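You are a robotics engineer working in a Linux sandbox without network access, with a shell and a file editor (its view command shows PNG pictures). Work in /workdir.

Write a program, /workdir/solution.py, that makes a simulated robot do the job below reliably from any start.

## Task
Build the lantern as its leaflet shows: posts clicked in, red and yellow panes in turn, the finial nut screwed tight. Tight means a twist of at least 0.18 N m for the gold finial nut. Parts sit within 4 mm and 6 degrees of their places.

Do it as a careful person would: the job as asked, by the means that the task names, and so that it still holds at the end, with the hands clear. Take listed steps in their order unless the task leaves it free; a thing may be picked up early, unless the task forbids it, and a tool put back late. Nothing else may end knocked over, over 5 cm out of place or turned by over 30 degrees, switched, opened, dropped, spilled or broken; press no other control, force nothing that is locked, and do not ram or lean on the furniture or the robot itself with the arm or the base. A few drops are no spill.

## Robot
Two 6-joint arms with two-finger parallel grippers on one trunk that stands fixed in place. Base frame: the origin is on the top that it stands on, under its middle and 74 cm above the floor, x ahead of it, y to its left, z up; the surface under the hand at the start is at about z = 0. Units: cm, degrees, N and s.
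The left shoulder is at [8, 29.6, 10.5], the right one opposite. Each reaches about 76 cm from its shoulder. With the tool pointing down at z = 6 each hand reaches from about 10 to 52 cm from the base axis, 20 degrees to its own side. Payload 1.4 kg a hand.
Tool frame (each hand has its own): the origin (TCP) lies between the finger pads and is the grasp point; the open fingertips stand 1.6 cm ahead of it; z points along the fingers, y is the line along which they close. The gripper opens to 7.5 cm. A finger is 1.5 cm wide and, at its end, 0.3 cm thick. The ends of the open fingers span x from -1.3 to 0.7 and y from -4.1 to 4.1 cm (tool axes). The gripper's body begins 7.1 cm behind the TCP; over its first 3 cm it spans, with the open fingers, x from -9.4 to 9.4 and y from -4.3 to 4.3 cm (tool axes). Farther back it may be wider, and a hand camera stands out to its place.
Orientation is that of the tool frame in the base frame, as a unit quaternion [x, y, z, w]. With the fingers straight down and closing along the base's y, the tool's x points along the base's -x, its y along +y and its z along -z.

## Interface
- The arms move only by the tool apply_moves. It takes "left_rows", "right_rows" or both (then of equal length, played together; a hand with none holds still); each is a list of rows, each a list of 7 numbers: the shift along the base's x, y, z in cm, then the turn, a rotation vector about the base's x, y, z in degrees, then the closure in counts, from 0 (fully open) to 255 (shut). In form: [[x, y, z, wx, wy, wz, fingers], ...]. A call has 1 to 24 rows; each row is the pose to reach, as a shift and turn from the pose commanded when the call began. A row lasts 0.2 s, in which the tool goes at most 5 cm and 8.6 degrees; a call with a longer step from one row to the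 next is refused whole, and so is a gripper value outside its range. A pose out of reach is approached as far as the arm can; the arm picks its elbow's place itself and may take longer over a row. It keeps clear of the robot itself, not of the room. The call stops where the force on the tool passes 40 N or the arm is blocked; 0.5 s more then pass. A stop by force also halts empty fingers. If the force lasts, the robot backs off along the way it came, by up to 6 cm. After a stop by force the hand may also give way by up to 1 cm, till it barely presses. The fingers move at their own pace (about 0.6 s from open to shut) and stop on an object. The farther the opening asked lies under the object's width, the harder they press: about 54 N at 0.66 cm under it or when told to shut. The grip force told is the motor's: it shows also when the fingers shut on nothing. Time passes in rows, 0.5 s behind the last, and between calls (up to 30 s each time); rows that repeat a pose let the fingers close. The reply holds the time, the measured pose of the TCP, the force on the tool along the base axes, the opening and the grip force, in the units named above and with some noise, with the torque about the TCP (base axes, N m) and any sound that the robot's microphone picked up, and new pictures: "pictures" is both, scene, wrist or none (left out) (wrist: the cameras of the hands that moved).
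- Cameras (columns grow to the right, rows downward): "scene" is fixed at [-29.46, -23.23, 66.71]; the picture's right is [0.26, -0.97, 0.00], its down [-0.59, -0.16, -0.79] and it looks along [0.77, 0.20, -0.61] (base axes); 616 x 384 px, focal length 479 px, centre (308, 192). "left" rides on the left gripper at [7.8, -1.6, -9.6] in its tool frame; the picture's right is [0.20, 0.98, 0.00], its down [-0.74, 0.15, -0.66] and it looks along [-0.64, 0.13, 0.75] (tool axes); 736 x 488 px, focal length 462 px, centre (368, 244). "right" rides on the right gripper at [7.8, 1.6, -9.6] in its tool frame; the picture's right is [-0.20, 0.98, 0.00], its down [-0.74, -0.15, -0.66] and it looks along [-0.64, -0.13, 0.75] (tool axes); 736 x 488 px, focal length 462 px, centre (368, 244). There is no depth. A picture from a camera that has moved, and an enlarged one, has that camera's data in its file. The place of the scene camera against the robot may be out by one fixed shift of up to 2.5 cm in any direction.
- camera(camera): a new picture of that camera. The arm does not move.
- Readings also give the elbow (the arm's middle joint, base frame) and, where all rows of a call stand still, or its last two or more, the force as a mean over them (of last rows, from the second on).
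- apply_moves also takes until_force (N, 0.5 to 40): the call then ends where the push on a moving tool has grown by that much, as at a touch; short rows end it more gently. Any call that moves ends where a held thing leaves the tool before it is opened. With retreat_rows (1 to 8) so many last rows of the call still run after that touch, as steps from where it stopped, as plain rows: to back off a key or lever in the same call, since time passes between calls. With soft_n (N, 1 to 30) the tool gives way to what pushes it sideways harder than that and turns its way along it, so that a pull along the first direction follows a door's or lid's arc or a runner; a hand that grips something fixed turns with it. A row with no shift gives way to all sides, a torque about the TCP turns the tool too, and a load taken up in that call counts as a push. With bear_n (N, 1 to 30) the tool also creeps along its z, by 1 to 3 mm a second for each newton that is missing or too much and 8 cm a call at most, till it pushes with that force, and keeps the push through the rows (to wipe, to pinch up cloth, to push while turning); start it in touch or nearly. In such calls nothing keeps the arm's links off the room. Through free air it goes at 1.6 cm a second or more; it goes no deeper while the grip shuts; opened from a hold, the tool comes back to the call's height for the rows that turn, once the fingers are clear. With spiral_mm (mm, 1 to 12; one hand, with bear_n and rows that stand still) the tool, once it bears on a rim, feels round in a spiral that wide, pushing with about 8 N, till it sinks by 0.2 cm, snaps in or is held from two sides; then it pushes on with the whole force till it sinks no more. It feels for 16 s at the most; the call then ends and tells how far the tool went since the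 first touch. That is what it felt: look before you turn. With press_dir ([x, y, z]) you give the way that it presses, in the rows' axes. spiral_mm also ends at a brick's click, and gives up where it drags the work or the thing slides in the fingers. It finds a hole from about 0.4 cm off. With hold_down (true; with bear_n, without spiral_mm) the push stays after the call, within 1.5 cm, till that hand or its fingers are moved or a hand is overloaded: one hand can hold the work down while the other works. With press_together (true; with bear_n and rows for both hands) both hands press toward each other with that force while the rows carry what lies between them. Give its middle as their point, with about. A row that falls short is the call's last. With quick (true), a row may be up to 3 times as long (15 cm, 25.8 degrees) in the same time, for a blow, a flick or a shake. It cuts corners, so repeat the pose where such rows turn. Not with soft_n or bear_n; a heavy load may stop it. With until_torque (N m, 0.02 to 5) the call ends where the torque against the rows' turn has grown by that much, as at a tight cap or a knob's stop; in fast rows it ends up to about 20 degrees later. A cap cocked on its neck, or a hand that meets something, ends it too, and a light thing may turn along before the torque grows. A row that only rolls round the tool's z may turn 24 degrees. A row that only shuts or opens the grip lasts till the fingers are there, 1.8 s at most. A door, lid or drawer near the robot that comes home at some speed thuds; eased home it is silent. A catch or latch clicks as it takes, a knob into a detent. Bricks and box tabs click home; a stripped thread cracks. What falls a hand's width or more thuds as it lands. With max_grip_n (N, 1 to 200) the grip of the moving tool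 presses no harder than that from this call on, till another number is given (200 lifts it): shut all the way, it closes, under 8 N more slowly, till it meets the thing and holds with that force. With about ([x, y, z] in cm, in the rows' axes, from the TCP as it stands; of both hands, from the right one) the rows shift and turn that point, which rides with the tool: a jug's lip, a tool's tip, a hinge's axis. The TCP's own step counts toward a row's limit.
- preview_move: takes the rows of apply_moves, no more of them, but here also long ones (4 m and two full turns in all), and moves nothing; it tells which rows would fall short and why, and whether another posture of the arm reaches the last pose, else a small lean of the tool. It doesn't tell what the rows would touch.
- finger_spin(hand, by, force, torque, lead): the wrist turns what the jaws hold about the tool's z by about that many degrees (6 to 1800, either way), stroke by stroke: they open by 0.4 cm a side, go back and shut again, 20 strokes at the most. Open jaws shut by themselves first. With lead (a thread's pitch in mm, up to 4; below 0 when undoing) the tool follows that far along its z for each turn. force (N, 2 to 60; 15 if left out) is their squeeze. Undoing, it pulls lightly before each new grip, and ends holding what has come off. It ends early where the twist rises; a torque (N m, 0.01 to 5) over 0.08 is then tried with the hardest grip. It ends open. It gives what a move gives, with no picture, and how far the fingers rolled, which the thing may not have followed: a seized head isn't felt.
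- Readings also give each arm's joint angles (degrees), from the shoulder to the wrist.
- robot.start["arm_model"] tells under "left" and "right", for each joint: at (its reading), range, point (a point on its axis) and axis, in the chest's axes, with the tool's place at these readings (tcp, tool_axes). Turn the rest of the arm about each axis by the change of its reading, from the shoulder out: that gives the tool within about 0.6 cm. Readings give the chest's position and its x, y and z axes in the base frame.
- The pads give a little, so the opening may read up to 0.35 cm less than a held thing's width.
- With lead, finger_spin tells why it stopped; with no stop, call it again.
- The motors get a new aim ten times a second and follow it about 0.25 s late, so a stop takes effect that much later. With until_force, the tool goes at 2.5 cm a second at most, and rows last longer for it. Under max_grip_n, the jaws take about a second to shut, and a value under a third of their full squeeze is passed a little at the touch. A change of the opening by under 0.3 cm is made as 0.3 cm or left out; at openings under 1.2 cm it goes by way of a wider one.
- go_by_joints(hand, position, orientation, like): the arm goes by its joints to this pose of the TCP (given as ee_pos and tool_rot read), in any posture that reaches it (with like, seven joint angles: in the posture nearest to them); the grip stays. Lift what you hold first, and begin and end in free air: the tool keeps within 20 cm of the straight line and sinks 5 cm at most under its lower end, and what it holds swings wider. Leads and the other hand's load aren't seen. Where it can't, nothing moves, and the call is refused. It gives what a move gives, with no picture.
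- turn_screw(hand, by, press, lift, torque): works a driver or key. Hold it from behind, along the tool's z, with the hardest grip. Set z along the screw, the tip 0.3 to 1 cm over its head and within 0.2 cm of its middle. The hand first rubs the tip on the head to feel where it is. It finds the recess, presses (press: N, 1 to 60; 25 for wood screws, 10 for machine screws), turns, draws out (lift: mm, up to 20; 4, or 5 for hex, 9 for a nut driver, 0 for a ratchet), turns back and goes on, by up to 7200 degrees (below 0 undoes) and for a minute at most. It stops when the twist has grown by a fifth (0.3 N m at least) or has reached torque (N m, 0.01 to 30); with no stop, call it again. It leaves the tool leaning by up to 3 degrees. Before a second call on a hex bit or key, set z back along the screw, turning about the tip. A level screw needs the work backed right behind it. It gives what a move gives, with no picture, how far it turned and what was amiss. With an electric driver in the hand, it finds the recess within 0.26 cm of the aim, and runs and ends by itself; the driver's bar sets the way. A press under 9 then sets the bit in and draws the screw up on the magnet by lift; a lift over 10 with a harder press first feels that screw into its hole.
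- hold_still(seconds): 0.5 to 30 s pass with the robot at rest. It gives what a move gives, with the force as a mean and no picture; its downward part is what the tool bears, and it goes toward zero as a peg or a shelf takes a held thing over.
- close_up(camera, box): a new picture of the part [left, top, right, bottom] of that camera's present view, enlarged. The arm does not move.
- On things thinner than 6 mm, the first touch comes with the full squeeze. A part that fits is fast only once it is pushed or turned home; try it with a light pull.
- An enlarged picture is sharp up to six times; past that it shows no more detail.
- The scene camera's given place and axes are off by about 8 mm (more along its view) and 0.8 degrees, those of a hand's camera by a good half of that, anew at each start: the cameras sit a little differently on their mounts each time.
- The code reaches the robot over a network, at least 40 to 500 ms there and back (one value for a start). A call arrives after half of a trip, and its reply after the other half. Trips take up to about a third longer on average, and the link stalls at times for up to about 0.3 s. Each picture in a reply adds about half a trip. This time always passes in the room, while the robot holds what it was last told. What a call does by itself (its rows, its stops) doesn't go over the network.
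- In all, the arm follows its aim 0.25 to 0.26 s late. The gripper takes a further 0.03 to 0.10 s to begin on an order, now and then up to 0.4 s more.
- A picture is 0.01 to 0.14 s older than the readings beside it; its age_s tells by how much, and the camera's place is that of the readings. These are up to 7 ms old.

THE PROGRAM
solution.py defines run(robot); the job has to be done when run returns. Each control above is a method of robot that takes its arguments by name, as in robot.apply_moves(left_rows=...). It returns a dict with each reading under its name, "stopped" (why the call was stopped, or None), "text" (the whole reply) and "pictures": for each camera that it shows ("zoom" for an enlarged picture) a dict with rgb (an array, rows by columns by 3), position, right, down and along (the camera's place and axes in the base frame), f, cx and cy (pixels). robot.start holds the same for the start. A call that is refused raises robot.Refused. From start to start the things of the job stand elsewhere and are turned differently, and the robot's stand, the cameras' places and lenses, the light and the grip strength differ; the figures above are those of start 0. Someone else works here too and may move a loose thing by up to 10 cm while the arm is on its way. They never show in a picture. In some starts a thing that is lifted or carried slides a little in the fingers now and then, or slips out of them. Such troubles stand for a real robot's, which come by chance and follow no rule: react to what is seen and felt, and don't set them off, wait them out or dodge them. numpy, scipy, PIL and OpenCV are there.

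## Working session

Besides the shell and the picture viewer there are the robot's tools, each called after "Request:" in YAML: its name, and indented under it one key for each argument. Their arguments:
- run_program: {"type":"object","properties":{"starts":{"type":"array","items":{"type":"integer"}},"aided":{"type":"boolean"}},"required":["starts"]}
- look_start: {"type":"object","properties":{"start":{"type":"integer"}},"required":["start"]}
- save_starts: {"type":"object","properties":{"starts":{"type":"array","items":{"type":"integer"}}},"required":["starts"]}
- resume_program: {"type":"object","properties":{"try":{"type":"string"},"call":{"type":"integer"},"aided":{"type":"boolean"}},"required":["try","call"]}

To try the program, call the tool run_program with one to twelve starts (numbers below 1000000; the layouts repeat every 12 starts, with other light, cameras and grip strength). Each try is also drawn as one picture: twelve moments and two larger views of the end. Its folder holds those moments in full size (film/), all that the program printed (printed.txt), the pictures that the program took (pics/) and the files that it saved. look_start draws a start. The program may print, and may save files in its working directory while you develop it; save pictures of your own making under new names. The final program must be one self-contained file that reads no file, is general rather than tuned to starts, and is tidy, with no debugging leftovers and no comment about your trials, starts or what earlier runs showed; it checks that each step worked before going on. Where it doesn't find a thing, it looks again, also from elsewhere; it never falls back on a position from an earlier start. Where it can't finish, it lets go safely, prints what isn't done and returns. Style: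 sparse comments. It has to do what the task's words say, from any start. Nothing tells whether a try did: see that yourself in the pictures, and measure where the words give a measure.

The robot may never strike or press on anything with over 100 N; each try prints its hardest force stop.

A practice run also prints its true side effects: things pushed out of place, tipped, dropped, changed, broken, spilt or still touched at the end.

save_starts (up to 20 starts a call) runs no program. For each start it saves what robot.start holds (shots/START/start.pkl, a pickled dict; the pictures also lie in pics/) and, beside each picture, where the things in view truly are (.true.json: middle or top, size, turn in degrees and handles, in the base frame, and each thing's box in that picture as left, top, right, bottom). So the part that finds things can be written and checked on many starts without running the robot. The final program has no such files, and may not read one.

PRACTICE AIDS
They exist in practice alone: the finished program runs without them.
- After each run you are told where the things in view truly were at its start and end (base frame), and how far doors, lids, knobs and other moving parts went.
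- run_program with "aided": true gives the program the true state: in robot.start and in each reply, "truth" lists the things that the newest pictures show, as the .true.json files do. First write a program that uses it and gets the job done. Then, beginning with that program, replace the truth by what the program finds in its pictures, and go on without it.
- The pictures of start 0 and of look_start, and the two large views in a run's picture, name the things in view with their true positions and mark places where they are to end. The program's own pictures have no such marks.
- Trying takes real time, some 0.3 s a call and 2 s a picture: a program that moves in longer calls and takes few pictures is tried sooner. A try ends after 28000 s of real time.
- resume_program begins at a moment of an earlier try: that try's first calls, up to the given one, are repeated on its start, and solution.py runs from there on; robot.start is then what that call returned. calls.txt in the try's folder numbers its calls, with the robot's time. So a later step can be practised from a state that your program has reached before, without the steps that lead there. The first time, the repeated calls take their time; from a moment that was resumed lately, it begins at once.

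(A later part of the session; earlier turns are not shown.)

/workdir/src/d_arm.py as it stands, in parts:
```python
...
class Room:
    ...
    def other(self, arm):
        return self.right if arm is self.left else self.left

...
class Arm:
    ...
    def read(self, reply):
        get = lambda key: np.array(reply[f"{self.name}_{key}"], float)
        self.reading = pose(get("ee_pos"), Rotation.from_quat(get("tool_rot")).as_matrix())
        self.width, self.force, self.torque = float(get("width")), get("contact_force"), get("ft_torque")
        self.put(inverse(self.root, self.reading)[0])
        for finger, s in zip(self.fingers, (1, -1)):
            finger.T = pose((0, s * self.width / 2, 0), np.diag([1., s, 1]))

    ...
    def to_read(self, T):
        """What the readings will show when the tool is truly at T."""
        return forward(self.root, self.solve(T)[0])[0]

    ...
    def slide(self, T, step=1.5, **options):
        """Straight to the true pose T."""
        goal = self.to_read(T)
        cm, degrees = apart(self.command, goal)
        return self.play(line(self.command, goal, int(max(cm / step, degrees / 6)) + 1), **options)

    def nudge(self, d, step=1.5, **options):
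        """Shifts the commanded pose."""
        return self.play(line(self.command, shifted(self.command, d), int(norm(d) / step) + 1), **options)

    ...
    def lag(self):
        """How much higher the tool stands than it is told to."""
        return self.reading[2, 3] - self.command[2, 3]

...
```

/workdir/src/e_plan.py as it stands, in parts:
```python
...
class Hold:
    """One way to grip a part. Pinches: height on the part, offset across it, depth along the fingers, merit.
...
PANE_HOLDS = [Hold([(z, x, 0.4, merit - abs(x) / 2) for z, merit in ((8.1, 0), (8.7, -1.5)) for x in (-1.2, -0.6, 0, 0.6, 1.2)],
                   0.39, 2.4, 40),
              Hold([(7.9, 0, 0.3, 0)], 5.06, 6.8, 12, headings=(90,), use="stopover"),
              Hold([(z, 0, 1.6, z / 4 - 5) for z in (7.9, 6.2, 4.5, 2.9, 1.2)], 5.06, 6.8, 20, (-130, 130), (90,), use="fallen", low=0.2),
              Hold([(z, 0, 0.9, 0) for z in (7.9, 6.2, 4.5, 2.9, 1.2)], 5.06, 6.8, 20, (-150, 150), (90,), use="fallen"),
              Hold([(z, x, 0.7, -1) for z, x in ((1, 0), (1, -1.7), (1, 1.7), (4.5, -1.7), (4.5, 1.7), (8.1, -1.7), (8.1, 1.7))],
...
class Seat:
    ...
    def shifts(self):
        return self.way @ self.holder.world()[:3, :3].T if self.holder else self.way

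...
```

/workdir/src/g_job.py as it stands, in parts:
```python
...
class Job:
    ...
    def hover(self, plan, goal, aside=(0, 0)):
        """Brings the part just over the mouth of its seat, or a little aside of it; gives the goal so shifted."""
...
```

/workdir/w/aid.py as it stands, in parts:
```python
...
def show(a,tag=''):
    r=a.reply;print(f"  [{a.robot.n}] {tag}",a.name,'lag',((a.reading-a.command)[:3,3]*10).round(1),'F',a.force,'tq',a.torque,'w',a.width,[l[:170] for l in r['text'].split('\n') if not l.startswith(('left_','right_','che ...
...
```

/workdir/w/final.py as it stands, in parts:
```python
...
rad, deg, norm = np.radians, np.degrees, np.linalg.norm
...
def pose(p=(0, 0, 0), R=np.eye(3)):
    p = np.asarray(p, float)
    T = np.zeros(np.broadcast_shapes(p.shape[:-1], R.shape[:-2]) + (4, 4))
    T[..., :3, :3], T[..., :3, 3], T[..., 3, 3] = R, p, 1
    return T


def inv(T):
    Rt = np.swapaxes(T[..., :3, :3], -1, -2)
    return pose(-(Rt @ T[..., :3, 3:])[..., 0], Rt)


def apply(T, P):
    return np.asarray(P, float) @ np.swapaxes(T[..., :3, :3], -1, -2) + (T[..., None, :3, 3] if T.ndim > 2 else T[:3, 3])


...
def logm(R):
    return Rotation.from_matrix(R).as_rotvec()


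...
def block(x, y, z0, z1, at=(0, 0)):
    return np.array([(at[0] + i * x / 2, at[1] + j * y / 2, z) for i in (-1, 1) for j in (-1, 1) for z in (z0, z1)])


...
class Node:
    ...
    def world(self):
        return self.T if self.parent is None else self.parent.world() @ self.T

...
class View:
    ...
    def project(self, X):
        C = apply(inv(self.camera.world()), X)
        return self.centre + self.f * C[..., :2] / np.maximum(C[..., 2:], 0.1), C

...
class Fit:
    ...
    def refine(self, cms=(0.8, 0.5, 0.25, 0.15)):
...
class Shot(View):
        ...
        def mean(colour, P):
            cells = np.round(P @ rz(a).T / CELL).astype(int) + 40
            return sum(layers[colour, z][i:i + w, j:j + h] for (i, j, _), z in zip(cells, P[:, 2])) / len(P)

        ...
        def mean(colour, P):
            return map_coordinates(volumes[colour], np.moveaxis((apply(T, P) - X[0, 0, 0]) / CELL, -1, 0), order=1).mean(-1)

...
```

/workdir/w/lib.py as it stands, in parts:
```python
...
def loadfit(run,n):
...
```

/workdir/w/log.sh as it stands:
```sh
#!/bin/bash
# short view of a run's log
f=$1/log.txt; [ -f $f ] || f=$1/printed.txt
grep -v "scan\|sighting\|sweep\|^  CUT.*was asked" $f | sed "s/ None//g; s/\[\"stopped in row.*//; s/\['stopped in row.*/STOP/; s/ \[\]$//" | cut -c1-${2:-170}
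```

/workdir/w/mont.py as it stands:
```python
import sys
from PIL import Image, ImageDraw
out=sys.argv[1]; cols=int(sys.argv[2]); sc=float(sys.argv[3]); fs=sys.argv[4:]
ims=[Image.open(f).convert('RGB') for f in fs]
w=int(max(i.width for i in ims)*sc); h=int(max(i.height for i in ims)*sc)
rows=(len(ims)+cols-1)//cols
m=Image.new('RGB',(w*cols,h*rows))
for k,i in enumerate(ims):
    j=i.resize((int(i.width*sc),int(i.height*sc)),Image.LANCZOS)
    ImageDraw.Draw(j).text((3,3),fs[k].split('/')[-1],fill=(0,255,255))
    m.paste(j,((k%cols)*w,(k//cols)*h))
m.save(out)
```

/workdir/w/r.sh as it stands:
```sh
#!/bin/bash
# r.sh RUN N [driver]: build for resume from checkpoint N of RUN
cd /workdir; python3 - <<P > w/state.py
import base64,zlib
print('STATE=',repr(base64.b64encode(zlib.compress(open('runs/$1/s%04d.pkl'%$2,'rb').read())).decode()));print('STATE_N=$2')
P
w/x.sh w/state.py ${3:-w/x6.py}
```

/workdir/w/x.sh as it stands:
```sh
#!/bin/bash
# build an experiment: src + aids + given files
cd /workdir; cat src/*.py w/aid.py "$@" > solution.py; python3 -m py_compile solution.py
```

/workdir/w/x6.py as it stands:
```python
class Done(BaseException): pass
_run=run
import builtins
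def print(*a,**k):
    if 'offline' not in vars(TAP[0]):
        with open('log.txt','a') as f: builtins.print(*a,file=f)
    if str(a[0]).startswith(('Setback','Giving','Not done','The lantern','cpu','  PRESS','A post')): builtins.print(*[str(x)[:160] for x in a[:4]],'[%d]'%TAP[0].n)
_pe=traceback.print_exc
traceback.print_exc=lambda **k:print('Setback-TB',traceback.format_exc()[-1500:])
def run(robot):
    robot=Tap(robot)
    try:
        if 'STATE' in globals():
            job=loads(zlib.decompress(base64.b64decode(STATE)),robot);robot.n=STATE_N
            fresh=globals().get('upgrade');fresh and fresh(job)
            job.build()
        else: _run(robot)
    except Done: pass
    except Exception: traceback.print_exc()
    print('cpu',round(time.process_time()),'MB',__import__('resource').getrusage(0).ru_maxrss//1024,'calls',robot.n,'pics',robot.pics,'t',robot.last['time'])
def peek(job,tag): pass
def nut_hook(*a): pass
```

```bash
cd /workdir && sed -n 1,130p src/e_plan.py
```

```text
# ------------------------------------------------------ grasps and regrasps

class Hold:
    """One way to grip a part. Pinches: height on the part, offset across it, depth along the fingers, merit.

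    use: "final" if it will do for the lantern, "stopover" if it won't, "fallen" if it is only for a part that lies about.
    low: how far below the pinch the fingertips may feel for the table.
    """

    def __init__(self, pinches, width, opening, grip, leans=(-65, 65), headings=(0,), liked=10, rolls=(0,), use="final", low=0):
        self.width, self.opening, self.grip, self.use, self.low = width, opening, grip, use, low
        found = [(pose((x, 0, z), pointing(a, lean)) @ pose((0, 0, -depth), rz(roll)), merit - abs(lean - liked) / 15 - abs(roll) / 5)
                 for z, x, depth, merit in pinches for lean in range(leans[0], leans[1] + 1, 5) for a in headings for roll in rolls]
        self.poses, self.merit = (np.array(column) for column in zip(*found))
        self.height = pinches[0][0]


PANE_HOLDS = [Hold([(z, x, 0.4, merit - abs(x) / 2) for z, merit in ((8.1, 0), (8.7, -1.5)) for x in (-1.2, -0.6, 0, 0.6, 1.2)],
                   0.39, 2.4, 40),
              Hold([(7.9, 0, 0.3, 0)], 5.06, 6.8, 12, headings=(90,), use="stopover"),
              Hold([(z, 0, 1.6, z / 4 - 5) for z in (7.9, 6.2, 4.5, 2.9, 1.2)], 5.06, 6.8, 20, (-130, 130), (90,), use="fallen", low=0.2),
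              Hold([(z, 0, 0.9, 0) for z in (7.9, 6.2, 4.5, 2.9, 1.2)], 5.06, 6.8, 20, (-150, 150), (90,), use="fallen"),
              Hold([(z, x, 0.7, -1) for z, x in ((1, 0), (1, -1.7), (1, 1.7), (4.5, -1.7), (4.5, 1.7), (8.1, -1.7), (8.1, 1.7))],
                   0.39, 2, 40, (-180, 175), use="fallen")]
HOLDS = {"post": [Hold([(7.9, 0, 0.1, 0)], 1.35, 3.4, 200),
                  Hold([(z, 0, 1.15, -3 - abs(z - 6)) for z in (6, 7.9, 4, 2)], 1.3, 2.7, 200, (-150, 150), use="fallen", low=0.2)],
         "red": PANE_HOLDS, "yellow": PANE_HOLDS,
         "ring": [Hold([(3.2, 0, 0.7, 0), (3.7, 0, 0.9, -1)], 4, 6.4, 20),
                  Hold([(2.6, 0, 0.7, -3)], 4, 6.4, 20, (-140, 140), liked=0, use="fallen")],
         "roof": [Hold([(3.3, 0, 0.9, 0)], 3.7, 6, 200, headings=(0, 15, 30, 45))],
         "nut": [Hold([(0.9, 0, 1.2, 0), (1.1, 0, 1.1, -0.5)], 2.7, 4.6, 200, (10, 35), liked=20, low=0.6),
                 Hold([(0.9, 0, 1.2, 5)], 2.8, 5.2, 30, (-140, 140), liked=0, rolls=(-16, 0, 16), use="stopover")]}
TURNS = {"post": 36, "red": 2, "yellow": 2, "ring": 36, "roof": 6, "nut": 36}
FIRST_TURN, LIFTS = 60, pose([(0, 0, 1.5), (0, 0, 3)])
Plan = namedtuple("Plan", "score arm hold grasp pick place seat")


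def alike(kind):
    """The turns about a part's axis that change nothing."""
    return pose(R=rz(np.arange(TURNS[kind]) * 360 / TURNS[kind]))


def backed(T, cm):
    return T @ pose((0, 0, -cm))


def weakest(*scores):
    """A chain's score: near that of its weakest link, but the others count a little."""
    return 2 - 3 * np.logaddexp.reduce(-np.array(scores) / 3)


class Seat:
    """A place for a part, on a holder or on the table.

    way: shifts from there on the way in. mouth: how much higher the part rests if it misses.
    poses: the part's allowed poses in the seat's frame. settled: the pose that it takes once let go.
    turns: angles through which the hand has to turn the part there.
    """

    def __init__(self, kind, holder, T, way, mouth=0, poses=None, settled=None, turns=()):
        self.kind, self.holder, self.node = kind, holder, Node(None, T, holder)
        self.way, self.mouth, self.settled, self.turns = np.array(way, float), mouth, settled, turns
        self.part, self.loose = None, False
        self.poses = alike(kind) if poses is None else poses

    def takes(self, part):
        """Whether the seat is empty and made for such a part; a rack's slots take panes of either colour."""
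        return not self.part and (part.kind == self.kind or part.kind == "yellow" and self.holder.kind == "pane rack")

    def twin(self):
        """The same place, as a stopover."""
        return Seat(self.kind, self.holder, self.node.T, self.way, self.mouth)

    def shifts(self):
        return self.way @ self.holder.world()[:3, :3].T if self.holder else self.way

    def moves(self):
        return [*pose(self.shifts()), *(orbit(np.eye(4), self.node.place, a) for a in self.turns)]


def lantern_seats(base, arms):
    """The places of the parts, in the order of the leaflet. Slots near a shoulder come first, as they may need a stopover."""
    seats = [Seat("ring", base, pose((0, 0, DECK)), [(0, 0, 13.5), (0, 0, 12.2)], ROD_TOP - DECK)]
    seats += [Seat("post", base, pose(R=rz(a)) @ pose((CIRCLE, 0, 1.4)), [(0, 0, 3.2), (0, 0, 1.6)], 1.2)
              for a in range(0, 360, 60)]
    for kind, first in (("red", 30), ("yellow", 90)):
        slots = [Seat(kind, base, pose(R=rz(a)) @ pose((APOTHEM, 0, 1.1), rz(90)),
                      [rz(a) @ (2.6, 0, 2.5), (0, 0, 2.3), (0, 0, 1.9)], 1.5) for a in range(first, 360, 120)]
        seats += sorted(slots, key=lambda slot: min(norm(slot.node.place - arm.root) for arm in arms))
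    return seats + [Seat("roof", base, pose((0, 0, ROOF_SEAT)), [(0, 0, 6.2), (0, 0, 4.6)], 3.65),
                    Seat("nut", base, pose((0, 0, ROD_TOP - 0.3)), [(0, 0, 2.2), (0, 0, 0.9)], 0.3,
                         turns=(30, -30, -FIRST_TURN))]


def rack_seats(rack):
    if rack.kind == "post rack":
        return [Seat("post", rack, pose((x, y, 0.8)), [(0, 0, 3.2), (0, 0, 1.6)], 1.2) for x in (-3.5, 3.5) for y in (-7, 0, 7)]
    return [Seat("red", rack, pose((x, y, 0.5)), [(0, 0, 3.5), (0, 0, 1.9)], 1.5) for x in (-4.3, 4.3) for y in (-7.5, 0, 7.5)]


class Planner:
    """Chooses arm and grasp, and where no single grasp will do, a place to set the part down in between."""

    def __init__(self, room, part):
        self.room, self.part = room, part
        self.holds = [hold for hold in HOLDS[part.kind] if hold.use != "fallen" or part.parent is None]

    def ease(self, arm, hold, T, moves):
        """For tool poses T that hold the part, how easy it is to come, hold and leave; -inf where it can't."""
        over = shifted(T, 0.5 * UP) if hold.low and hold.use == "fallen" else T
        stages = [(over, hold.opening, 0), (backed(T, 2.5), hold.opening, 0.3), (backed(T, 5), hold.opening, 0.5)]
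        stages += [(over, hold.width, 0.25)] + [(move @ T, hold.width, 0) for move in moves]
        solved, other = [arm.solve(S) for S, _, _ in stages], self.room.other(arm)
        parked = [other.solve(other.parking())[0]]
        room, bent = np.min([r for _, r in solved], 0), np.abs(solved[0][0])
        tips = apply(T, block(1.3, hold.opening + 0.6, 1.5, 1.55, (0.1, 0)))[..., 2].min(-1)
        from_above = (T[..., 2, 2] < -0.2) & (tips > (-1 if hold.low else 0.1))
        ok = np.nonzero((room > 1) & (bent[..., 0] < 1.65) & (bent[..., 4] < 1.25) & from_above)
        gap, least = np.full(len(ok[0]), 1.2), -0.6 - min(self.room.whim, 0.6)
        for k, ((q, _), (_, width, more)) in enumerate(zip(solved, stages)):
            live = gap > least
            if live.any():
                gap[live] = np.minimum(gap[live], arm.clearance(q[ok][live], width, False, [self.part], parked[:k == 2]) - more)
        score, last_resort = np.full(room.shape, -np.inf), (gap < 0.05) | (room[ok] < 3)
        score[ok] = np.where(gap > least, 3 * gap + np.minimum(room[ok], 12) / 4 - bent[ok][:, 4] - 10 * last_resort, -np.inf)
        return score

    def options(self, poses, moves=LIFTS, among=None, final=False):
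```

```bash
cd /workdir && cat > w/x16.py <<'E'
exec(open('/dev/null').read()) if 0 else 0
_lower=Job.lower
COUNT=[0]
def foot_pic(job,arm,tag):
    o=job.room.other(arm)
    P=apply(arm.held.world(),block(5.2,1.5,-0.8,1.2))
    C=apply(inv(o.camera.world()),P);uv=o.lens[:2]+o.lens[2]*C[:,:2]/C[:,2:]
    m=uv.mean(0);box=[int(m[0]-45),int(m[1]-35),int(m[0]+45),int(m[1]+35)]
    rgb=job.robot.close_up(camera=o.name,box=box)['pictures']['zoom']['rgb']
    import PIL.Image
    PIL.Image.fromarray(np.uint8(rgb)).save(f'foot_{COUNT[0]}_{tag}.png')
def lower(self,arm,goal,z,step=0.4,**o):
    if z>0.3 and arm.held.kind in('red','yellow'):
        COUNT[0]+=1
        if COUNT[0]>3: raise Done()
        foot=lambda:(apply(inv(goal()@arm.held.T),arm.held.place)).round(2)
        print('start',foot(),deg(logm(arm.hand.T[:3,:3]@goal()[:3,:3].T)).round(1),'q',deg(arm.q).round(1));foot_pic(self,arm,0)
        d=goal((0,0,z))[:3,3]-arm.hand.place
        for k in range(1,7):
            arm.nudge(d/6,0.3);print('step',k,foot(),deg(logm(arm.hand.T[:3,:3]@goal()[:3,:3].T)).round(1),'q',deg(arm.q).round(1),arm.force);foot_pic(self,arm,k)
        return (arm.hand.T-goal())[2,3]-z<0.45
    return _lower(self,arm,goal,z,step,**o)
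Job.lower=lower
E
cat w/x6.py w/x16.py > w/x16f.py; w/r.sh 047_start346 604 w/x16f.py
```

```text
(no output)
```

Request:
resume_program:
  try: "047_start346"
  call: 604

```text
start 346: the program ran to its end; ended at 1004 s after 150 calls; force stops 0; side effects: lamp pane is still touched; picture: runs/048_start346/film.png
truly, at the start (base frame, cm): lantern base middle [22.9, -9.8, 7.2], turned 79.0 degrees; red lantern pane middle [36.2, -27.3, 5.1], turned -96.0 degrees; yellow lantern pane middle [35.3, -35.9, 5.1], turned -96.0 degrees; red lantern pane middle [42.8, -36.7, 5.1], turned -96.0 degrees; yellow lantern pane middle [43.7, -28.1, 5.1], turned -96.0 degrees; red lantern pane middle [51.1, -28.9, 5.1], turned -96.0 degrees; yellow lantern pane middle [50.2, -37.4, 5.1], turned -96.0 degrees; ring light middle [57.2, 16.0, 2.2], turned 59.0 degrees; lantern roof middle [51.4, -9.0, 1.9], turned -85.0 degrees; lantern post middle [23.6, 24.0, 5.3], turned -115.0 degrees; lantern post middle [20.6, 17.6, 5.3], turned -115.0 degrees; lantern post middle [29.9, 21.0, 5.3], turned -115.0 degrees; lantern post middle [27.0, 14.7, 5.3], turned -115.0 degrees; lantern post middle [36.3, 18.1, 5.3], turned -115.0 degrees; lantern post middle [33.4, 11.7, 5.3], turned -115.0 degrees; gold finial nut middle [36.0, -7.7, 1.3], turned 101.0 degrees
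truly, at the end (base frame, cm): lantern base middle [22.9, -9.9, 7.2], turned 78.0 degrees; red lantern pane middle [16.8, -8.6, 5.7], turned -102.0 degrees; yellow lantern pane middle [35.3, -35.9, 5.1], turned -96.0 degrees; red lantern pane middle [27.0, -5.2, 7.5], turned -42.0 degrees; yellow lantern pane middle [43.7, -28.1, 5.1], turned -96.0 degrees; red lantern pane middle [24.8, -15.8, 5.7], turned 18.0 degrees; ring light middle [23.0, -9.9, 4.8], turned -117.0 degrees; lantern roof middle [51.4, -9.0, 1.9], turned -85.0 degrees; lantern post middle [21.4, -16.9, 5.9], turned 150.0 degrees; lantern post middle [28.3, -14.6, 5.9], turned 167.0 degrees; lantern post middle [16.0, -12.1, 5.9], turned -168.0 degrees; lantern post middle [17.5, -5.1, 5.9], turned 168.0 degrees; lantern post middle [24.3, -2.8, 5.9], turned -144.0 degrees; lantern post middle [29.7, -7.6, 5.9], turned -121.0 degrees; gold finial nut middle [36.0, -7.7, 1.3], turned 101.0 degrees; post holder middle [28.5, 17.9, 1.0], turned -115.0 degrees
cpu 13 MB 177 [754]
```

```bash
cd /workdir && w/log.sh runs/048_start346 150 | head -90; python3 w/mont.py /tmp/m.png 7 0.35 runs/048_start346/foot_1_*.png runs/048_start346/foot_2_*.png runs/048_start346/foot_3_*.png
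```

```text
CHECKPOINT 604 t=846
RED DETOUR [ 37.9 -26.4   0.5] 7.3 right lean 30.0 30.0
  [608] glance pane rack: 1.00:8 all 1.00:134 palm(2.7,0.2) pane rack(0.2,0.1)
  [610] fix pane rack: 1.00:27 all 1.00:211 palm(2.4,0.1) pane rack(0.2,0.0)
  [613] fix pane rack: 1.00:29 all 0.98:267 palm(0.7,0.1) pane rack(0.2,0.1)
  [615] closed right lag [-1.5  2.   0.9] F [4.8 0.4 3.1] tq [-0.01  0.11 -0.02] w 5.05
  watch 598 13.1 [[27.  1. 18.]] [-47.  19.  84.  31. -54.   6.]
  [621] fix pane rack: 0.96:19/1.00:122 all 0.99:279 | 1.00:46/0.98:58 all 0.99:243 palm(0.6,0.7) palm(3.1,0.9) red(4.7,2.8) pane rack(0.3,0.2)
  [627] fix pane rack: 1.00:18/1.00:124 all 0.99:279 | 1.00:49/1.00:62 all 0.98:249 palm(0.8,0.1) palm(0.6,0.1) red(0.2,0.1) pane rack(0.3,0.1)
  miss [0.13 0.34]
start [ 0.01 -0.1   1.85] [ 0.1 -0.2  0.1] q [  7.4  -9.7 121.8  38.8  -6.8   6.9]
step 1 [-0.07 -0.06  1.78] [ 0.1 -0.2  0.3] q [  7.4  -9.6 121.9  38.6  -6.7   6.8] [-0.2  0.   0.7]
step 2 [-0.09 -0.01  1.62] [ 0.  -0.2  0.2] q [  7.5  -9.4 122.1  38.2  -6.9   6.9] [0.6 0.6 1. ]
step 3 [ 0.01 -0.06  1.34] [ 0.2 -0.1  0.2] q [  7.2  -9.3 122.7  37.6  -6.6   6.8] [-0.4  0.2  1.8]
step 4 [-0.09 -0.06  1.14] [ 0.  -0.1  0.2] q [  7.5  -9.2 123.   37.2  -6.9   6.9] [-0.3 -0.8  2.3]
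step 5 [-0.06 -0.03  0.92] [ 0.  -0.1  0.2] q [  7.5  -9.1 123.4  36.7  -6.8   6.9] [ 0.1 -0.7  1.9]
step 6 [-0.06  0.03  0.71] [ 0.1 -0.1  0.1] q [  7.4  -8.8 123.7  36.2  -6.8   7. ] [-1.   0.2  1.5]
  [648] lower -0.1 at [ 0.04 -0.    0.07] right lag [-0.9 -1.4  2.7] F [0.2 0.2 2.2] tq [ 0.03  0.09 -0.01] w 5.05
  [652] fix pane rack: 1.00:29 all 0.95:295 | 1.00:47 all 0.99:256 palm(1.2,0.2) palm(1.1,0.2) pane rack(0.3,0.1)
  confirm red [  1.   131.93] 0.18 2.3
CHECKPOINT 652 t=891
RED  [ 26.2 -15.1   1.1] 10.2 right lean 10.0 10.0
  [656] fix pane rack: 1.00:68 all 0.96:198 palm(3.5,0.4) pane rack(0.2,0.1)
  [659] fix pane rack: 1.00:66 all 0.97:248 palm(0.8,0.1) pane rack(0.4,0.0)
  [661] closed right lag [-1.   1.1  0.3] F [-2.2  0.1  0. ] tq [-0.02 -0.01  0.02] w 0.33
  watch 595 14.2 [[18. 13. 28.]] [-36.   2.  92.  67. -55.  -6.]
  [666] fix base: 0.95:187/0.96:72 all 0.92:532 | 0.95:214/1.00:48 all 0.93:542 palm(1.6,0.2) palm(4.0,0.3) red(1.3,0.6) base(0.2,0.2)
  [672] fix base: 0.95:227/0.66:28 all 0.91:552 | 0.93:198/1.00:44 all 0.92:520 palm(0.4,0.2) palm(0.4,0.2) red(0.3,0.1) base(0.1,0.0)
  miss [0.04 0.26]
start [-0.02 -0.01  1.9 ] [0.1 0.1 0.2] q [ 34.4  -5.5 112.7  67.3  -1.6  11.3]
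step 1 [0.02 0.05 1.8 ] [0.2 0.  0.2] q [ 34.5  -5.6 112.9  67.   -1.7  11.5] [ 1.5 -0.6  1.6]
step 2 [-0.06 -0.04  1.55] [ 0.2  0.1 -0. ] q [ 34.3  -5.6 113.5  66.6  -1.6  11.5] [1.9 1.1 0.9]
step 3 [ 0.01 -0.05  1.36] [ 0.2 -0.2 -0. ] q [ 34.4  -5.9 114.2  65.8  -1.7  11.5] [3.8 2.5 0.9]
step 4 [ 0.02 -0.08  1.21] [ 0.2 -0.2 -0. ] q [ 34.3  -5.8 114.5  65.5  -1.7  11.5] [1.1 0.7 1.2]
step 5 [0.   0.04 1.  ] [ 0.2 -0.1  0.1] q [ 34.6  -5.6 114.8  65.1  -1.7  11.6] [2.7 0.6 1.8]
step 6 [-0.    0.04  0.82] [ 0.2 -0.2  0.2] q [ 34.6  -5.7 115.3  64.6  -1.7  11.5] [2.3 1.2 1.2]
  [686] lower -0.1 at [-0.06  0.01  0.06] right lag [-1.8  0.4  3.2] F [ 3.5  1.8 10.3] tq [-0.02  0.13  0.  ] w 0.33
  [690] fix base: 0.96:211 all 0.93:542 | 0.91:201 all 0.91:525 palm(0.5,0.1) palm(0.2,0.1) base(0.0,0.0)
  confirm red [ 0.95 83.37] 0.12 0.1
CHECKPOINT 690 t=931
RED DETOUR [ 37.9 -26.4   0.5] 5.2 right lean 15.0 15.0
  [694] fix pane rack: 0.98:51 all 0.98:246 palm(2.9,0.6) pane rack(0.3,0.0)
  [697] fix pane rack: 0.98:40 all 0.97:283 palm(0.8,0.1) pane rack(0.4,0.1)
  [700] closed right lag [-0.2 -0.3  0.6] F [ 1.8 -0.2 -0.2] tq [ 0.03 -0.01  0.  ] w 5.05
  watch 592 13.2 [[30.  3. 21.]] [-58.  15.  79.  43.  -7.  34.]
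  [705] fix pane rack: 0.94:62/0.99:128 all 0.95:306 | 1.00:130/0.99:93 all 0.99:405 palm(1.9,0.2) palm(3.8,0.6) red(1.0,0.5) pane rack(0.5,0.2)
  [710] fix pane rack: 1.00:82/0.91:127 all 0.96:350 | 0.98:134/0.98:95 all 0.98:407 palm(0.5,0.2) palm(0.5,0.2) red(0.8,0.6) pane rack(0.1,0.1)
  miss [0.22 0.84]
start [0.03 0.03 1.86] [ 0.1  0.5 -0.1] q [  5.3   6.9 102.   60.3  -2.8   6.8]
step 1 [0.01 0.02 1.81] [0.  0.5 0.1] q [  5.4   6.9 102.1  60.2  -2.8   6.7] [0.9 0.  2.4]
step 2 [-0.05  0.05  1.61] [0.1 0.5 0.1] q [  5.4   7.  102.4  59.8  -2.8   6.8] [-0.1 -0.1  1.1]
step 3 [-0.01  0.05  1.41] [0.  0.5 0.1] q [  5.4   7.  102.8  59.3  -2.8   6.7] [-0.2 -1.1  1.3]
step 4 [-0.   -0.08  1.21] [-0.1  0.7  0. ] q [  5.5   7.1 103.2  59.1  -2.9   6.8] [2.3 0.2 1. ]
step 5 [ 0.   -0.05  0.95] [0.  0.6 0.1] q [  5.4   7.1 103.9  58.4  -2.8   6.7] [-0.1  0.4 -0.1]
step 6 [-0.01 -0.08  0.77] [-0.1  0.6  0. ] q [  5.5   7.1 104.2  58.   -2.9   6.8] [2.8 0.4 0.8]
  [726] lower -0.1 at [ 0.   -0.08  0.1 ] right lag [-1.2 -0.9  2.4] F [-0.5  0.3  0.8] tq [ 0.02  0.06 -0.03] w 5.05
  [730] fix pane rack: 1.00:79 all 0.99:308 | 1.00:133 all 0.99:408 palm(0.5,0.1) palm(0.2,0.0) pane rack(0.1,0.0)
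  confirm red [  0.98 160.26] 0.09 0.2
CHECKPOINT 730 t=968
RED  [28.1 -4.4  1.1] 6.2 right lean 0.0 0.0
  [734] fix pane rack: 1.00:101 all 0.99:291 palm(1.8,0.2) pane rack(0.1,0.1)
  [737] fix pane rack: 1.00:102 all 0.99:291 palm(0.7,0.1) pane rack(0.3,0.0)
  [739] closed right lag [-0.5  1.9  0.6] F [-0.6  0.2 -0.9] tq [ 0.02 -0.01  0.  ] w 0.33
  [742] glance base: 0.86:199/1.00:44 all 0.88:455 palm(2.0,0.4) red(1.7,0.4) base(0.2,0.0)
  watch 343 14.1 [[40. 26. 28.]] [-21.   5.  74.  82. -28.  98.]
  [746] fix base: 0.89:284/0.91:63 all 0.89:736 | 0.88:183/1.00:86 all 0.90:503 palm(1.0,0.4) palm(6.8,0.8) red(1.9,0.5) base(0.2,0.1)
  [752] fix base: 0.82:272/0.80:20 all 0.86:691 | 0.89:211/1.00:62 all 0.90:543 palm(1.1,0.1) palm(0.6,0.1) red(0.6,0.5) base(0.2,0.0)
  miss [0.09 0.42]
cpu 13 MB 177 calls 754 pics 53 t 1003.7
```

View /tmp/m.png

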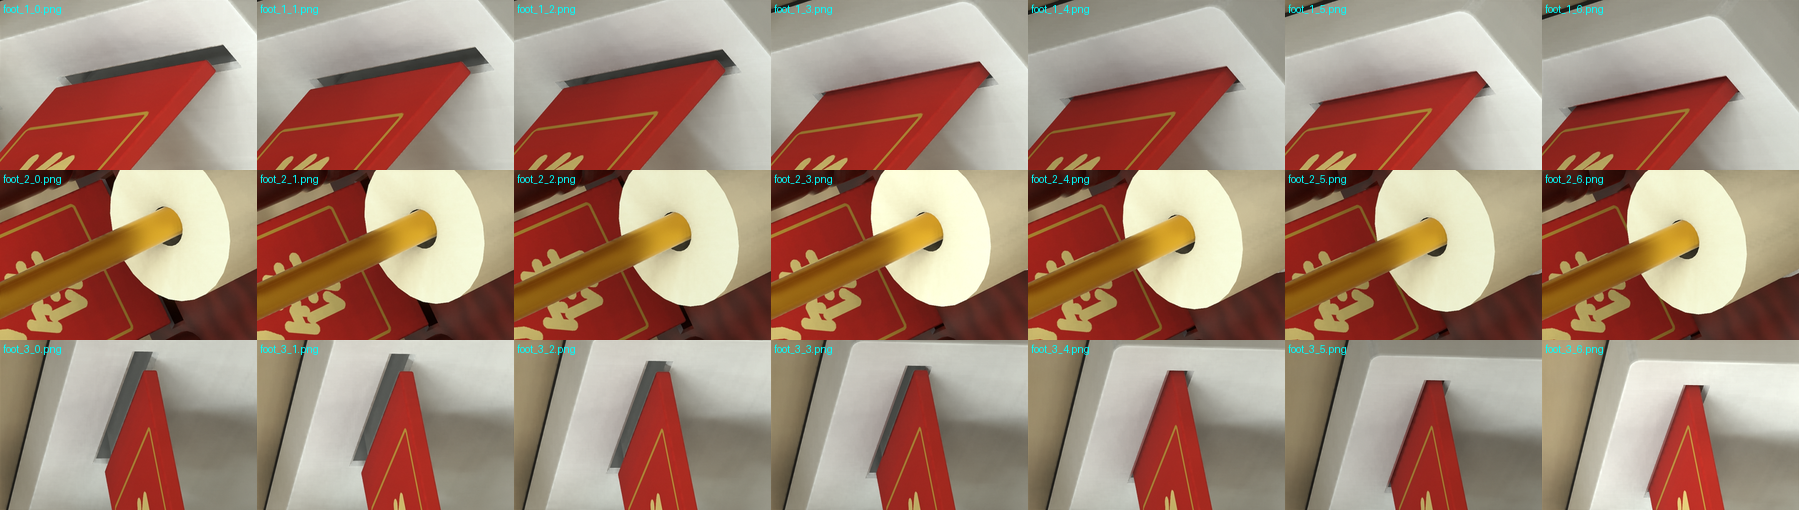

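```bash
cd /workdir && cat > w/x17.py <<'E'
import os
LEAN=45
h=PANE_HOLDS[1];n=Hold([(7.9, 0, 0.3, 0)], 5.06, 6.8, 12, leans=(LEAN,LEAN), headings=(90,), use="stopover");h.poses,h.merit=n.poses,n.merit
def creep(self,arm,goal,z,gain,step=0.2):
    tip=arm.held.T[:3,3];height=lambda:(arm.hand.T-goal())[2,3];lag=arm.lag()
    for _ in range(int((height()-z)/step)+2):
        miss=apply(arm.to_read(goal()),tip)-apply(arm.reading,tip)
        if not arm.nudge(np.r_[gain*miss[:2],-step]) or arm.lag()-lag>0.45 or height()<z+0.15: break
    show(arm,f'creep at {(arm.hand.T - goal())[:3, 3].round(2)}')
    return height()<z+0.45
def enter(self,plan,goal):
    arm,seat=plan.arm,plan.seat;R={}
    for i in range(24):
        m=i%3
        aimed=self.hover(plan,goal,(0,0))
        ok=self.lower(arm,aimed,0.7,0.3) if m==0 else creep(self,arm,aimed,0.7,(0,0,0.5)[m])
        R.setdefault(m,[]).append(int(ok))
        arm.slide(goal(seat.shifts()[-1]),0.5)
    print('Setback R',R)
    raise Done()
Job.enter=enter
E
cat w/x6.py w/x17.py > w/x16f.py; w/r.sh 047_start346 604 w/x16f.py
```

```text
(no output)
```

Request:
resume_program:
  try: "047_start346"
  call: 604

```text
start 346: the program ran to its end; ended at 1095 s after 319 calls; force stops 0; side effects: lamp pane is still touched; picture: runs/049_start346/film.png
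truly, at the start (base frame, cm): lantern base middle [22.9, -9.8, 7.2], turned 79.0 degrees; red lantern pane middle [36.2, -27.3, 5.1], turned -96.0 degrees; yellow lantern pane middle [35.3, -35.9, 5.1], turned -96.0 degrees; red lantern pane middle [42.8, -36.7, 5.1], turned -96.0 degrees; yellow lantern pane middle [43.7, -28.1, 5.1], turned -96.0 degrees; red lantern pane middle [51.1, -28.9, 5.1], turned -96.0 degrees; yellow lantern pane middle [50.2, -37.4, 5.1], turned -96.0 degrees; ring light middle [57.2, 16.0, 2.2], turned 59.0 degrees; lantern roof middle [51.4, -9.0, 1.9], turned -85.0 degrees; lantern post middle [23.6, 24.0, 5.3], turned -115.0 degrees; lantern post middle [20.6, 17.6, 5.3], turned -115.0 degrees; lantern post middle [29.9, 21.0, 5.3], turned -115.0 degrees; lantern post middle [27.0, 14.7, 5.3], turned -115.0 degrees; lantern post middle [36.3, 18.1, 5.3], turned -115.0 degrees; lantern post middle [33.4, 11.7, 5.3], turned -115.0 degrees; gold finial nut middle [36.0, -7.7, 1.3], turned 101.0 degrees
truly, at the end (base frame, cm): lantern base middle [22.9, -9.9, 7.2], turned 78.0 degrees; red lantern pane middle [16.8, -8.6, 5.7], turned -102.0 degrees; yellow lantern pane middle [35.3, -35.9, 5.1], turned -96.0 degrees; red lantern pane middle [42.8, -36.7, 5.1], turned -96.0 degrees; yellow lantern pane middle [43.7, -28.1, 5.1], turned -96.0 degrees; red lantern pane middle [36.2, -27.2, 7.0], turned 84.0 degrees; yellow lantern pane middle [50.2, -37.4, 5.1], turned -96.0 degrees; ring light middle [23.0, -9.9, 4.8], turned -117.0 degrees; lantern roof middle [51.4, -9.0, 1.9], turned -85.0 degrees; lantern post middle [21.4, -16.9, 5.9], turned 150.0 degrees; lantern post middle [28.3, -14.6, 5.9], turned 167.0 degrees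; lantern post middle [16.0, -12.1, 5.9], turned -168.0 degrees; lantern post middle [17.5, -5.1, 5.9], turned 168.0 degrees; lantern post middle [24.3, -2.8, 5.9], turned -144.0 degrees; lantern post middle [29.7, -7.6, 5.9], turned -121.0 degrees; gold finial nut middle [36.0, -7.7, 1.3], turned 101.0 degrees
Setback R {0: [1, 1, 1, 1, 1, 1, 0, 1], 1: [0, 0, 1, 1, 1, 1, 1, 1], 2: [1, 1, 1, 1, 1, 1, 1, 1]} [923]
cpu 8 MB 156 [923]
```

```bash
cd /workdir && sed -n 622,636p runs/047_start346/calls.txt | cut -c1-330
```

```text
622 872.6 s close_up
623 873.7 s apply_moves
624 874.5 s apply_moves
625 875.5 s apply_moves
626 876.3 s apply_moves
627 876.4 s camera
628 876.5 s close_up
629 877.5 s apply_moves
630 878.3 s apply_moves
631 879.1 s apply_moves
632 880.7 s apply_moves
633 881.9 s apply_moves
634 882.7 s apply_moves
635 882.8 s camera
636 882.9 s close_up
```

```bash
cd /workdir && cat > solution.py <<'E'
def run(robot):
    robot.camera(camera='left')
    robot.camera(camera='right')
    robot.camera(camera='scene')
E
```

```text
(no output)
```

Request:
resume_program:
  try: "047_start346"
  call: 632

```text
start 346: the program ran to its end; ended at 881 s after 3 calls; force stops 0; side effects: none; picture: runs/050_start346/film.png
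truly, at the start (base frame, cm): lantern base middle [22.9, -9.8, 7.2], turned 79.0 degrees; red lantern pane middle [36.2, -27.3, 5.1], turned -96.0 degrees; yellow lantern pane middle [35.3, -35.9, 5.1], turned -96.0 degrees; red lantern pane middle [42.8, -36.7, 5.1], turned -96.0 degrees; yellow lantern pane middle [43.7, -28.1, 5.1], turned -96.0 degrees; red lantern pane middle [51.1, -28.9, 5.1], turned -96.0 degrees; yellow lantern pane middle [50.2, -37.4, 5.1], turned -96.0 degrees; ring light middle [57.2, 16.0, 2.2], turned 59.0 degrees; lantern roof middle [51.4, -9.0, 1.9], turned -85.0 degrees; lantern post middle [23.6, 24.0, 5.3], turned -115.0 degrees; lantern post middle [20.6, 17.6, 5.3], turned -115.0 degrees; lantern post middle [29.9, 21.0, 5.3], turned -115.0 degrees; lantern post middle [27.0, 14.7, 5.3], turned -115.0 degrees; lantern post middle [36.3, 18.1, 5.3], turned -115.0 degrees; lantern post middle [33.4, 11.7, 5.3], turned -115.0 degrees; gold finial nut middle [36.0, -7.7, 1.3], turned 101.0 degrees
truly, at the end (base frame, cm): lantern base middle [22.9, -9.9, 7.2], turned 78.0 degrees; red lantern pane middle [16.8, -8.6, 5.7], turned -102.0 degrees; yellow lantern pane middle [35.3, -35.9, 5.1], turned -96.0 degrees; red lantern pane middle [42.8, -36.7, 5.1], turned -96.0 degrees; yellow lantern pane middle [43.7, -28.1, 5.1], turned -96.0 degrees; red lantern pane middle [54.7, -33.5, 1.4], turned 162.0 degrees; yellow lantern pane middle [49.9, -37.4, 5.0], turned -96.0 degrees; ring light middle [23.0, -9.9, 4.8], turned -117.0 degrees; lantern roof middle [51.4, -9.0, 1.9], turned -85.0 degrees; lantern post middle [21.4, -16.9, 5.9], turned 150.0 degrees; lantern post middle [28.3, -14.6, 5.9], turned 167.0 degrees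; lantern post middle [16.0, -12.1, 5.9], turned -168.0 degrees; lantern post middle [17.5, -5.1, 5.9], turned 168.0 degrees; lantern post middle [24.3, -2.8, 5.9], turned -144.0 degrees; lantern post middle [29.7, -7.6, 5.9], turned -121.0 degrees; gold finial nut middle [36.0, -7.7, 1.3], turned 101.0 degrees
```

```bash
cd /workdir && grep -n "def loadfit" -A22 w/lib.py; cat w/t69.py | head -30; ls runs/047_start346/pics | sed -n 1,3p; sed -n 39,57p w/aid.py
```

```text
8:def loadfit(run,n):
9-    k=pickle.load(open(f'{run}/k{n:04d}.pkl','rb'));P=sorted((f for f in glob.glob(run+'/pics/*.png') if '/000_' not in f),key=lambda f:int(f.split('/')[-1].split('_')[0]))
10-    N=[Node(kind,T) for kind,T,_ in k['nodes']]
11-    for nd,(_,_,p) in zip(N,k['nodes']): nd.parent=None if p is None else N[p]
12-    looks=[]
13-    for (pos,f,i),c,T in k['looks']:
14-        p=loadpng(P[i-1]);assert norm(p['position']-pos)<.05,(p['position'],pos)
15-        looks.append((View(p,N[c]),[N[t] for t in T]))
16-    return Fit(looks,{N[i]:x for i,x in k['free'].items()},[N[i] for i in k['things']]),k['truth']
17-def loadjob(run,n):
18-    job=loads(open(f'{run}/s{n:04d}.pkl','rb').read(),None);job.room.whim=0;return job
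19-def loadshots(job,run,a,b):
20-    out=[]
21-    for f in sorted(glob.glob(run+'/pics/*.png'),key=lambda f:int(f.split('/')[-1].split('_')[0])):
22-        n,name=f.split('/')[-1][:-4].split('_')
23-        if a<=int(n)<=b and name in HANDS:
24-            p=loadpng(f);arm=getattr(job.room,name);o=job.room.other(arm)
25-            for x in (arm,o): x.shift,x.skew,x.width=np.zeros(3),np.eye(3),0
26-            o.put(o.solve(o.parking())[0]);arm.put(inverse(arm.root,campose(p)@inv(arm.mount))[0]);out.append(Shot(p,arm));out[-1].name=n
27-    return out
import sys
__name__='x';exec(open('w/t33.py').read())
job=loadjob('runs/037_start216',581);d=pickle.load(open('shots/0/start.pkl','rb'));r=Sim(d);TAP[:]=[r];r.job=job;job.robot=r
for a in job.room.arms:
    a.robot=r;r.last[a.name+'_ee_pos']=a.reading[:3,3];r.last[a.name+'_tool_rot']=Rotation.from_matrix(a.reading[:3,:3]).as_quat();r.last[a.name+'_width']=a.width
job.build()
000_left.json
000_left.png
000_right.json
_vi=View.__init__
def _view_init(s,p,c):
    _vi(s,p,c);s.key=(np.round(p['position'],2).tolist(),float(p['f']),TAP[0].pics if TAP else 0)
View.__init__=_view_init;TAP=[]
def draw(fit,view):
    im=(255*(np.clip(view.rgb,0,255)/255)**.8).astype(np.uint8)
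    for o,goal,value,reach,noise in getattr(fit,'jobs',[]):
        if o.view is not view: continue
        uv=view.project(o.points())[0];miss=goal-(uv*o.normal).sum(1)[:,None]
        hit=((np.abs(miss)<2.5*noise[:,None])&(value>.25)).any(1)
        for u,h in zip(uv,hit): cv2.circle(im,tuple(np.round(u*8).astype(int)),7,(0,255,0) if h else (0,0,255),-1,cv2.LINE_AA,3)
    return im
def report(job,fit,tag):
    n=TAP[0].n;s=[]
    for k,(view,tg) in enumerate(fit.looks):
        s.append('/'.join('%.2f:%d'%fit.support([t],view) for t in tg if t.parent is None or t.parent.kind=='palm')+' all %.2f:%d'%fit.support(None,view))
        Image.fromarray(draw(fit,view)).save(f'f{n:04d}_{k}_{tag.replace(" ","_")}.jpg',quality=88)
    mv=' '.join(f"{nd.kind}({apart(T0,nd.T)[0]*10:.1f},{apart(T0,nd.T)[1]:.1f})" for nd,(T0,_) in fit.free.items() if nd.parent is None or nd.parent.kind=='palm')
    print(f'  [{n}] {tag}:',' | '.join(s),mv)
```

```bash
cd /workdir && R=runs/047_start346; python3 w/mont.py /tmp/m.png 2 1 $R/f0628_0*.jpg $R/f0628_1*.jpg $R/f0650_0*.jpg $R/f0650_1*.jpg
```

```text
(no output)
```

View /tmp/m.png

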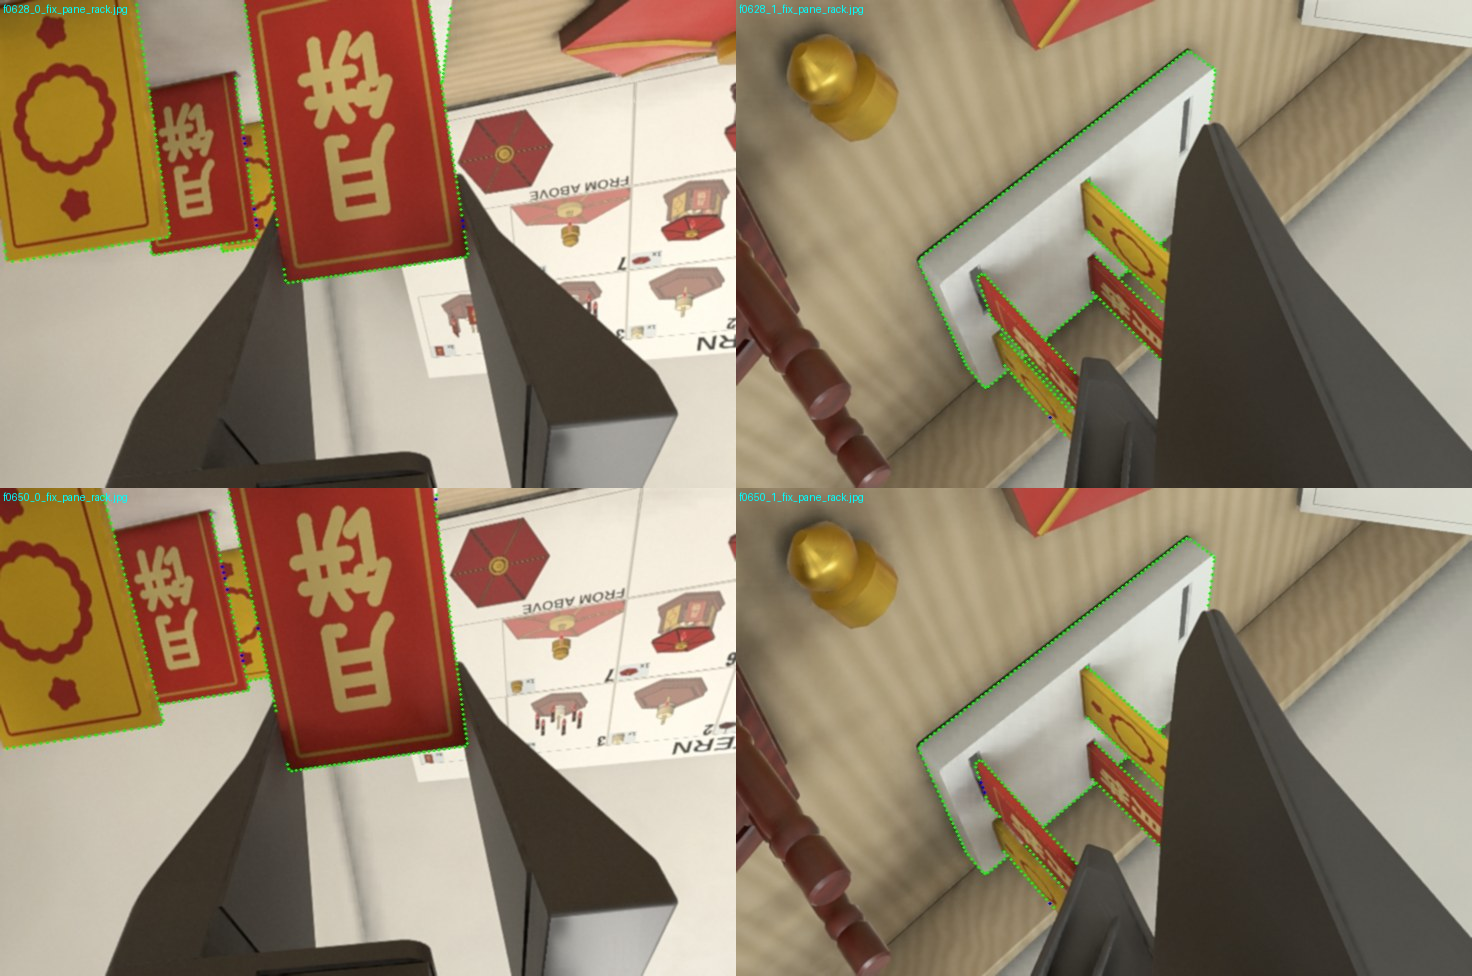

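```bash
cd /workdir && cat > w/t76.py <<'E'
import sys
sys.path.insert(0,'w')
exec(open('w/lib.py').read())
run=sys.argv[1];tiles=[]
for n in map(int,sys.argv[2:]):
    fit,_=loadfit(run,n);fit.refine([0.5,0.25,0.15])
    v=fit.looks[1][0];rack=[t for t in fit.looks[1][1] if t.kind=='pane rack'][0];held=[t for t in fit.looks[1][1] if t.parent is not None and t.parent.kind=='palm'][0]
    slots=[pose((x,y,2)) for x in(-4.3,4.3) for y in(-7.5,0,7.5)]
    S=min(slots,key=lambda T:norm((rack.world()@T)[:3,3]-held.place))
    loc=inv(rack.world()@S)@held.world();print(n,loc[:3,3].round(2),deg(logm(loc[:3,:3])).round(1))
    r=np.array([(-2.64,-.255,0),(2.64,-.255,0),(2.64,.255,0),(-2.64,.255,0)]);f=np.array([(-2.53,-.195,0),(2.53,-.195,0),(2.53,.195,0),(-2.53,.195,0)])
    a=v.project(apply(rack.world()@S,r))[0];b=v.project(apply(held.world(),f))[0];c=a.mean(0).astype(int);k=7
    im=cv2.resize(np.uint8(v.rgb[c[1]-40:c[1]+40,c[0]-30:c[0]+30]),None,fx=k,fy=k,interpolation=cv2.INTER_CUBIC)
    for P,col in((a,(0,255,0)),(b,(0,255,255))): cv2.polylines(im,[np.round(((P-c+(30,40))+.5)*k-.5).astype(np.int32)],True,col,1)
    tiles.append(im)
Image.fromarray(np.hstack(tiles)).save('/tmp/m.png')
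E
python3 w/t76.py runs/047_start346 628 640 650 662
```

```text
628 [-0.15 -0.06  0.35] [  -0.1   -0.  -179.7]
640 [0.16 0.07 0.3 ] [ -0.7  -0.1 180. ]
650 [0.04 0.07 0.38] [  0.4   0.2 179.8]
662 [-0.1  -0.05  0.37] [  0.3   0.1 179.6]
```

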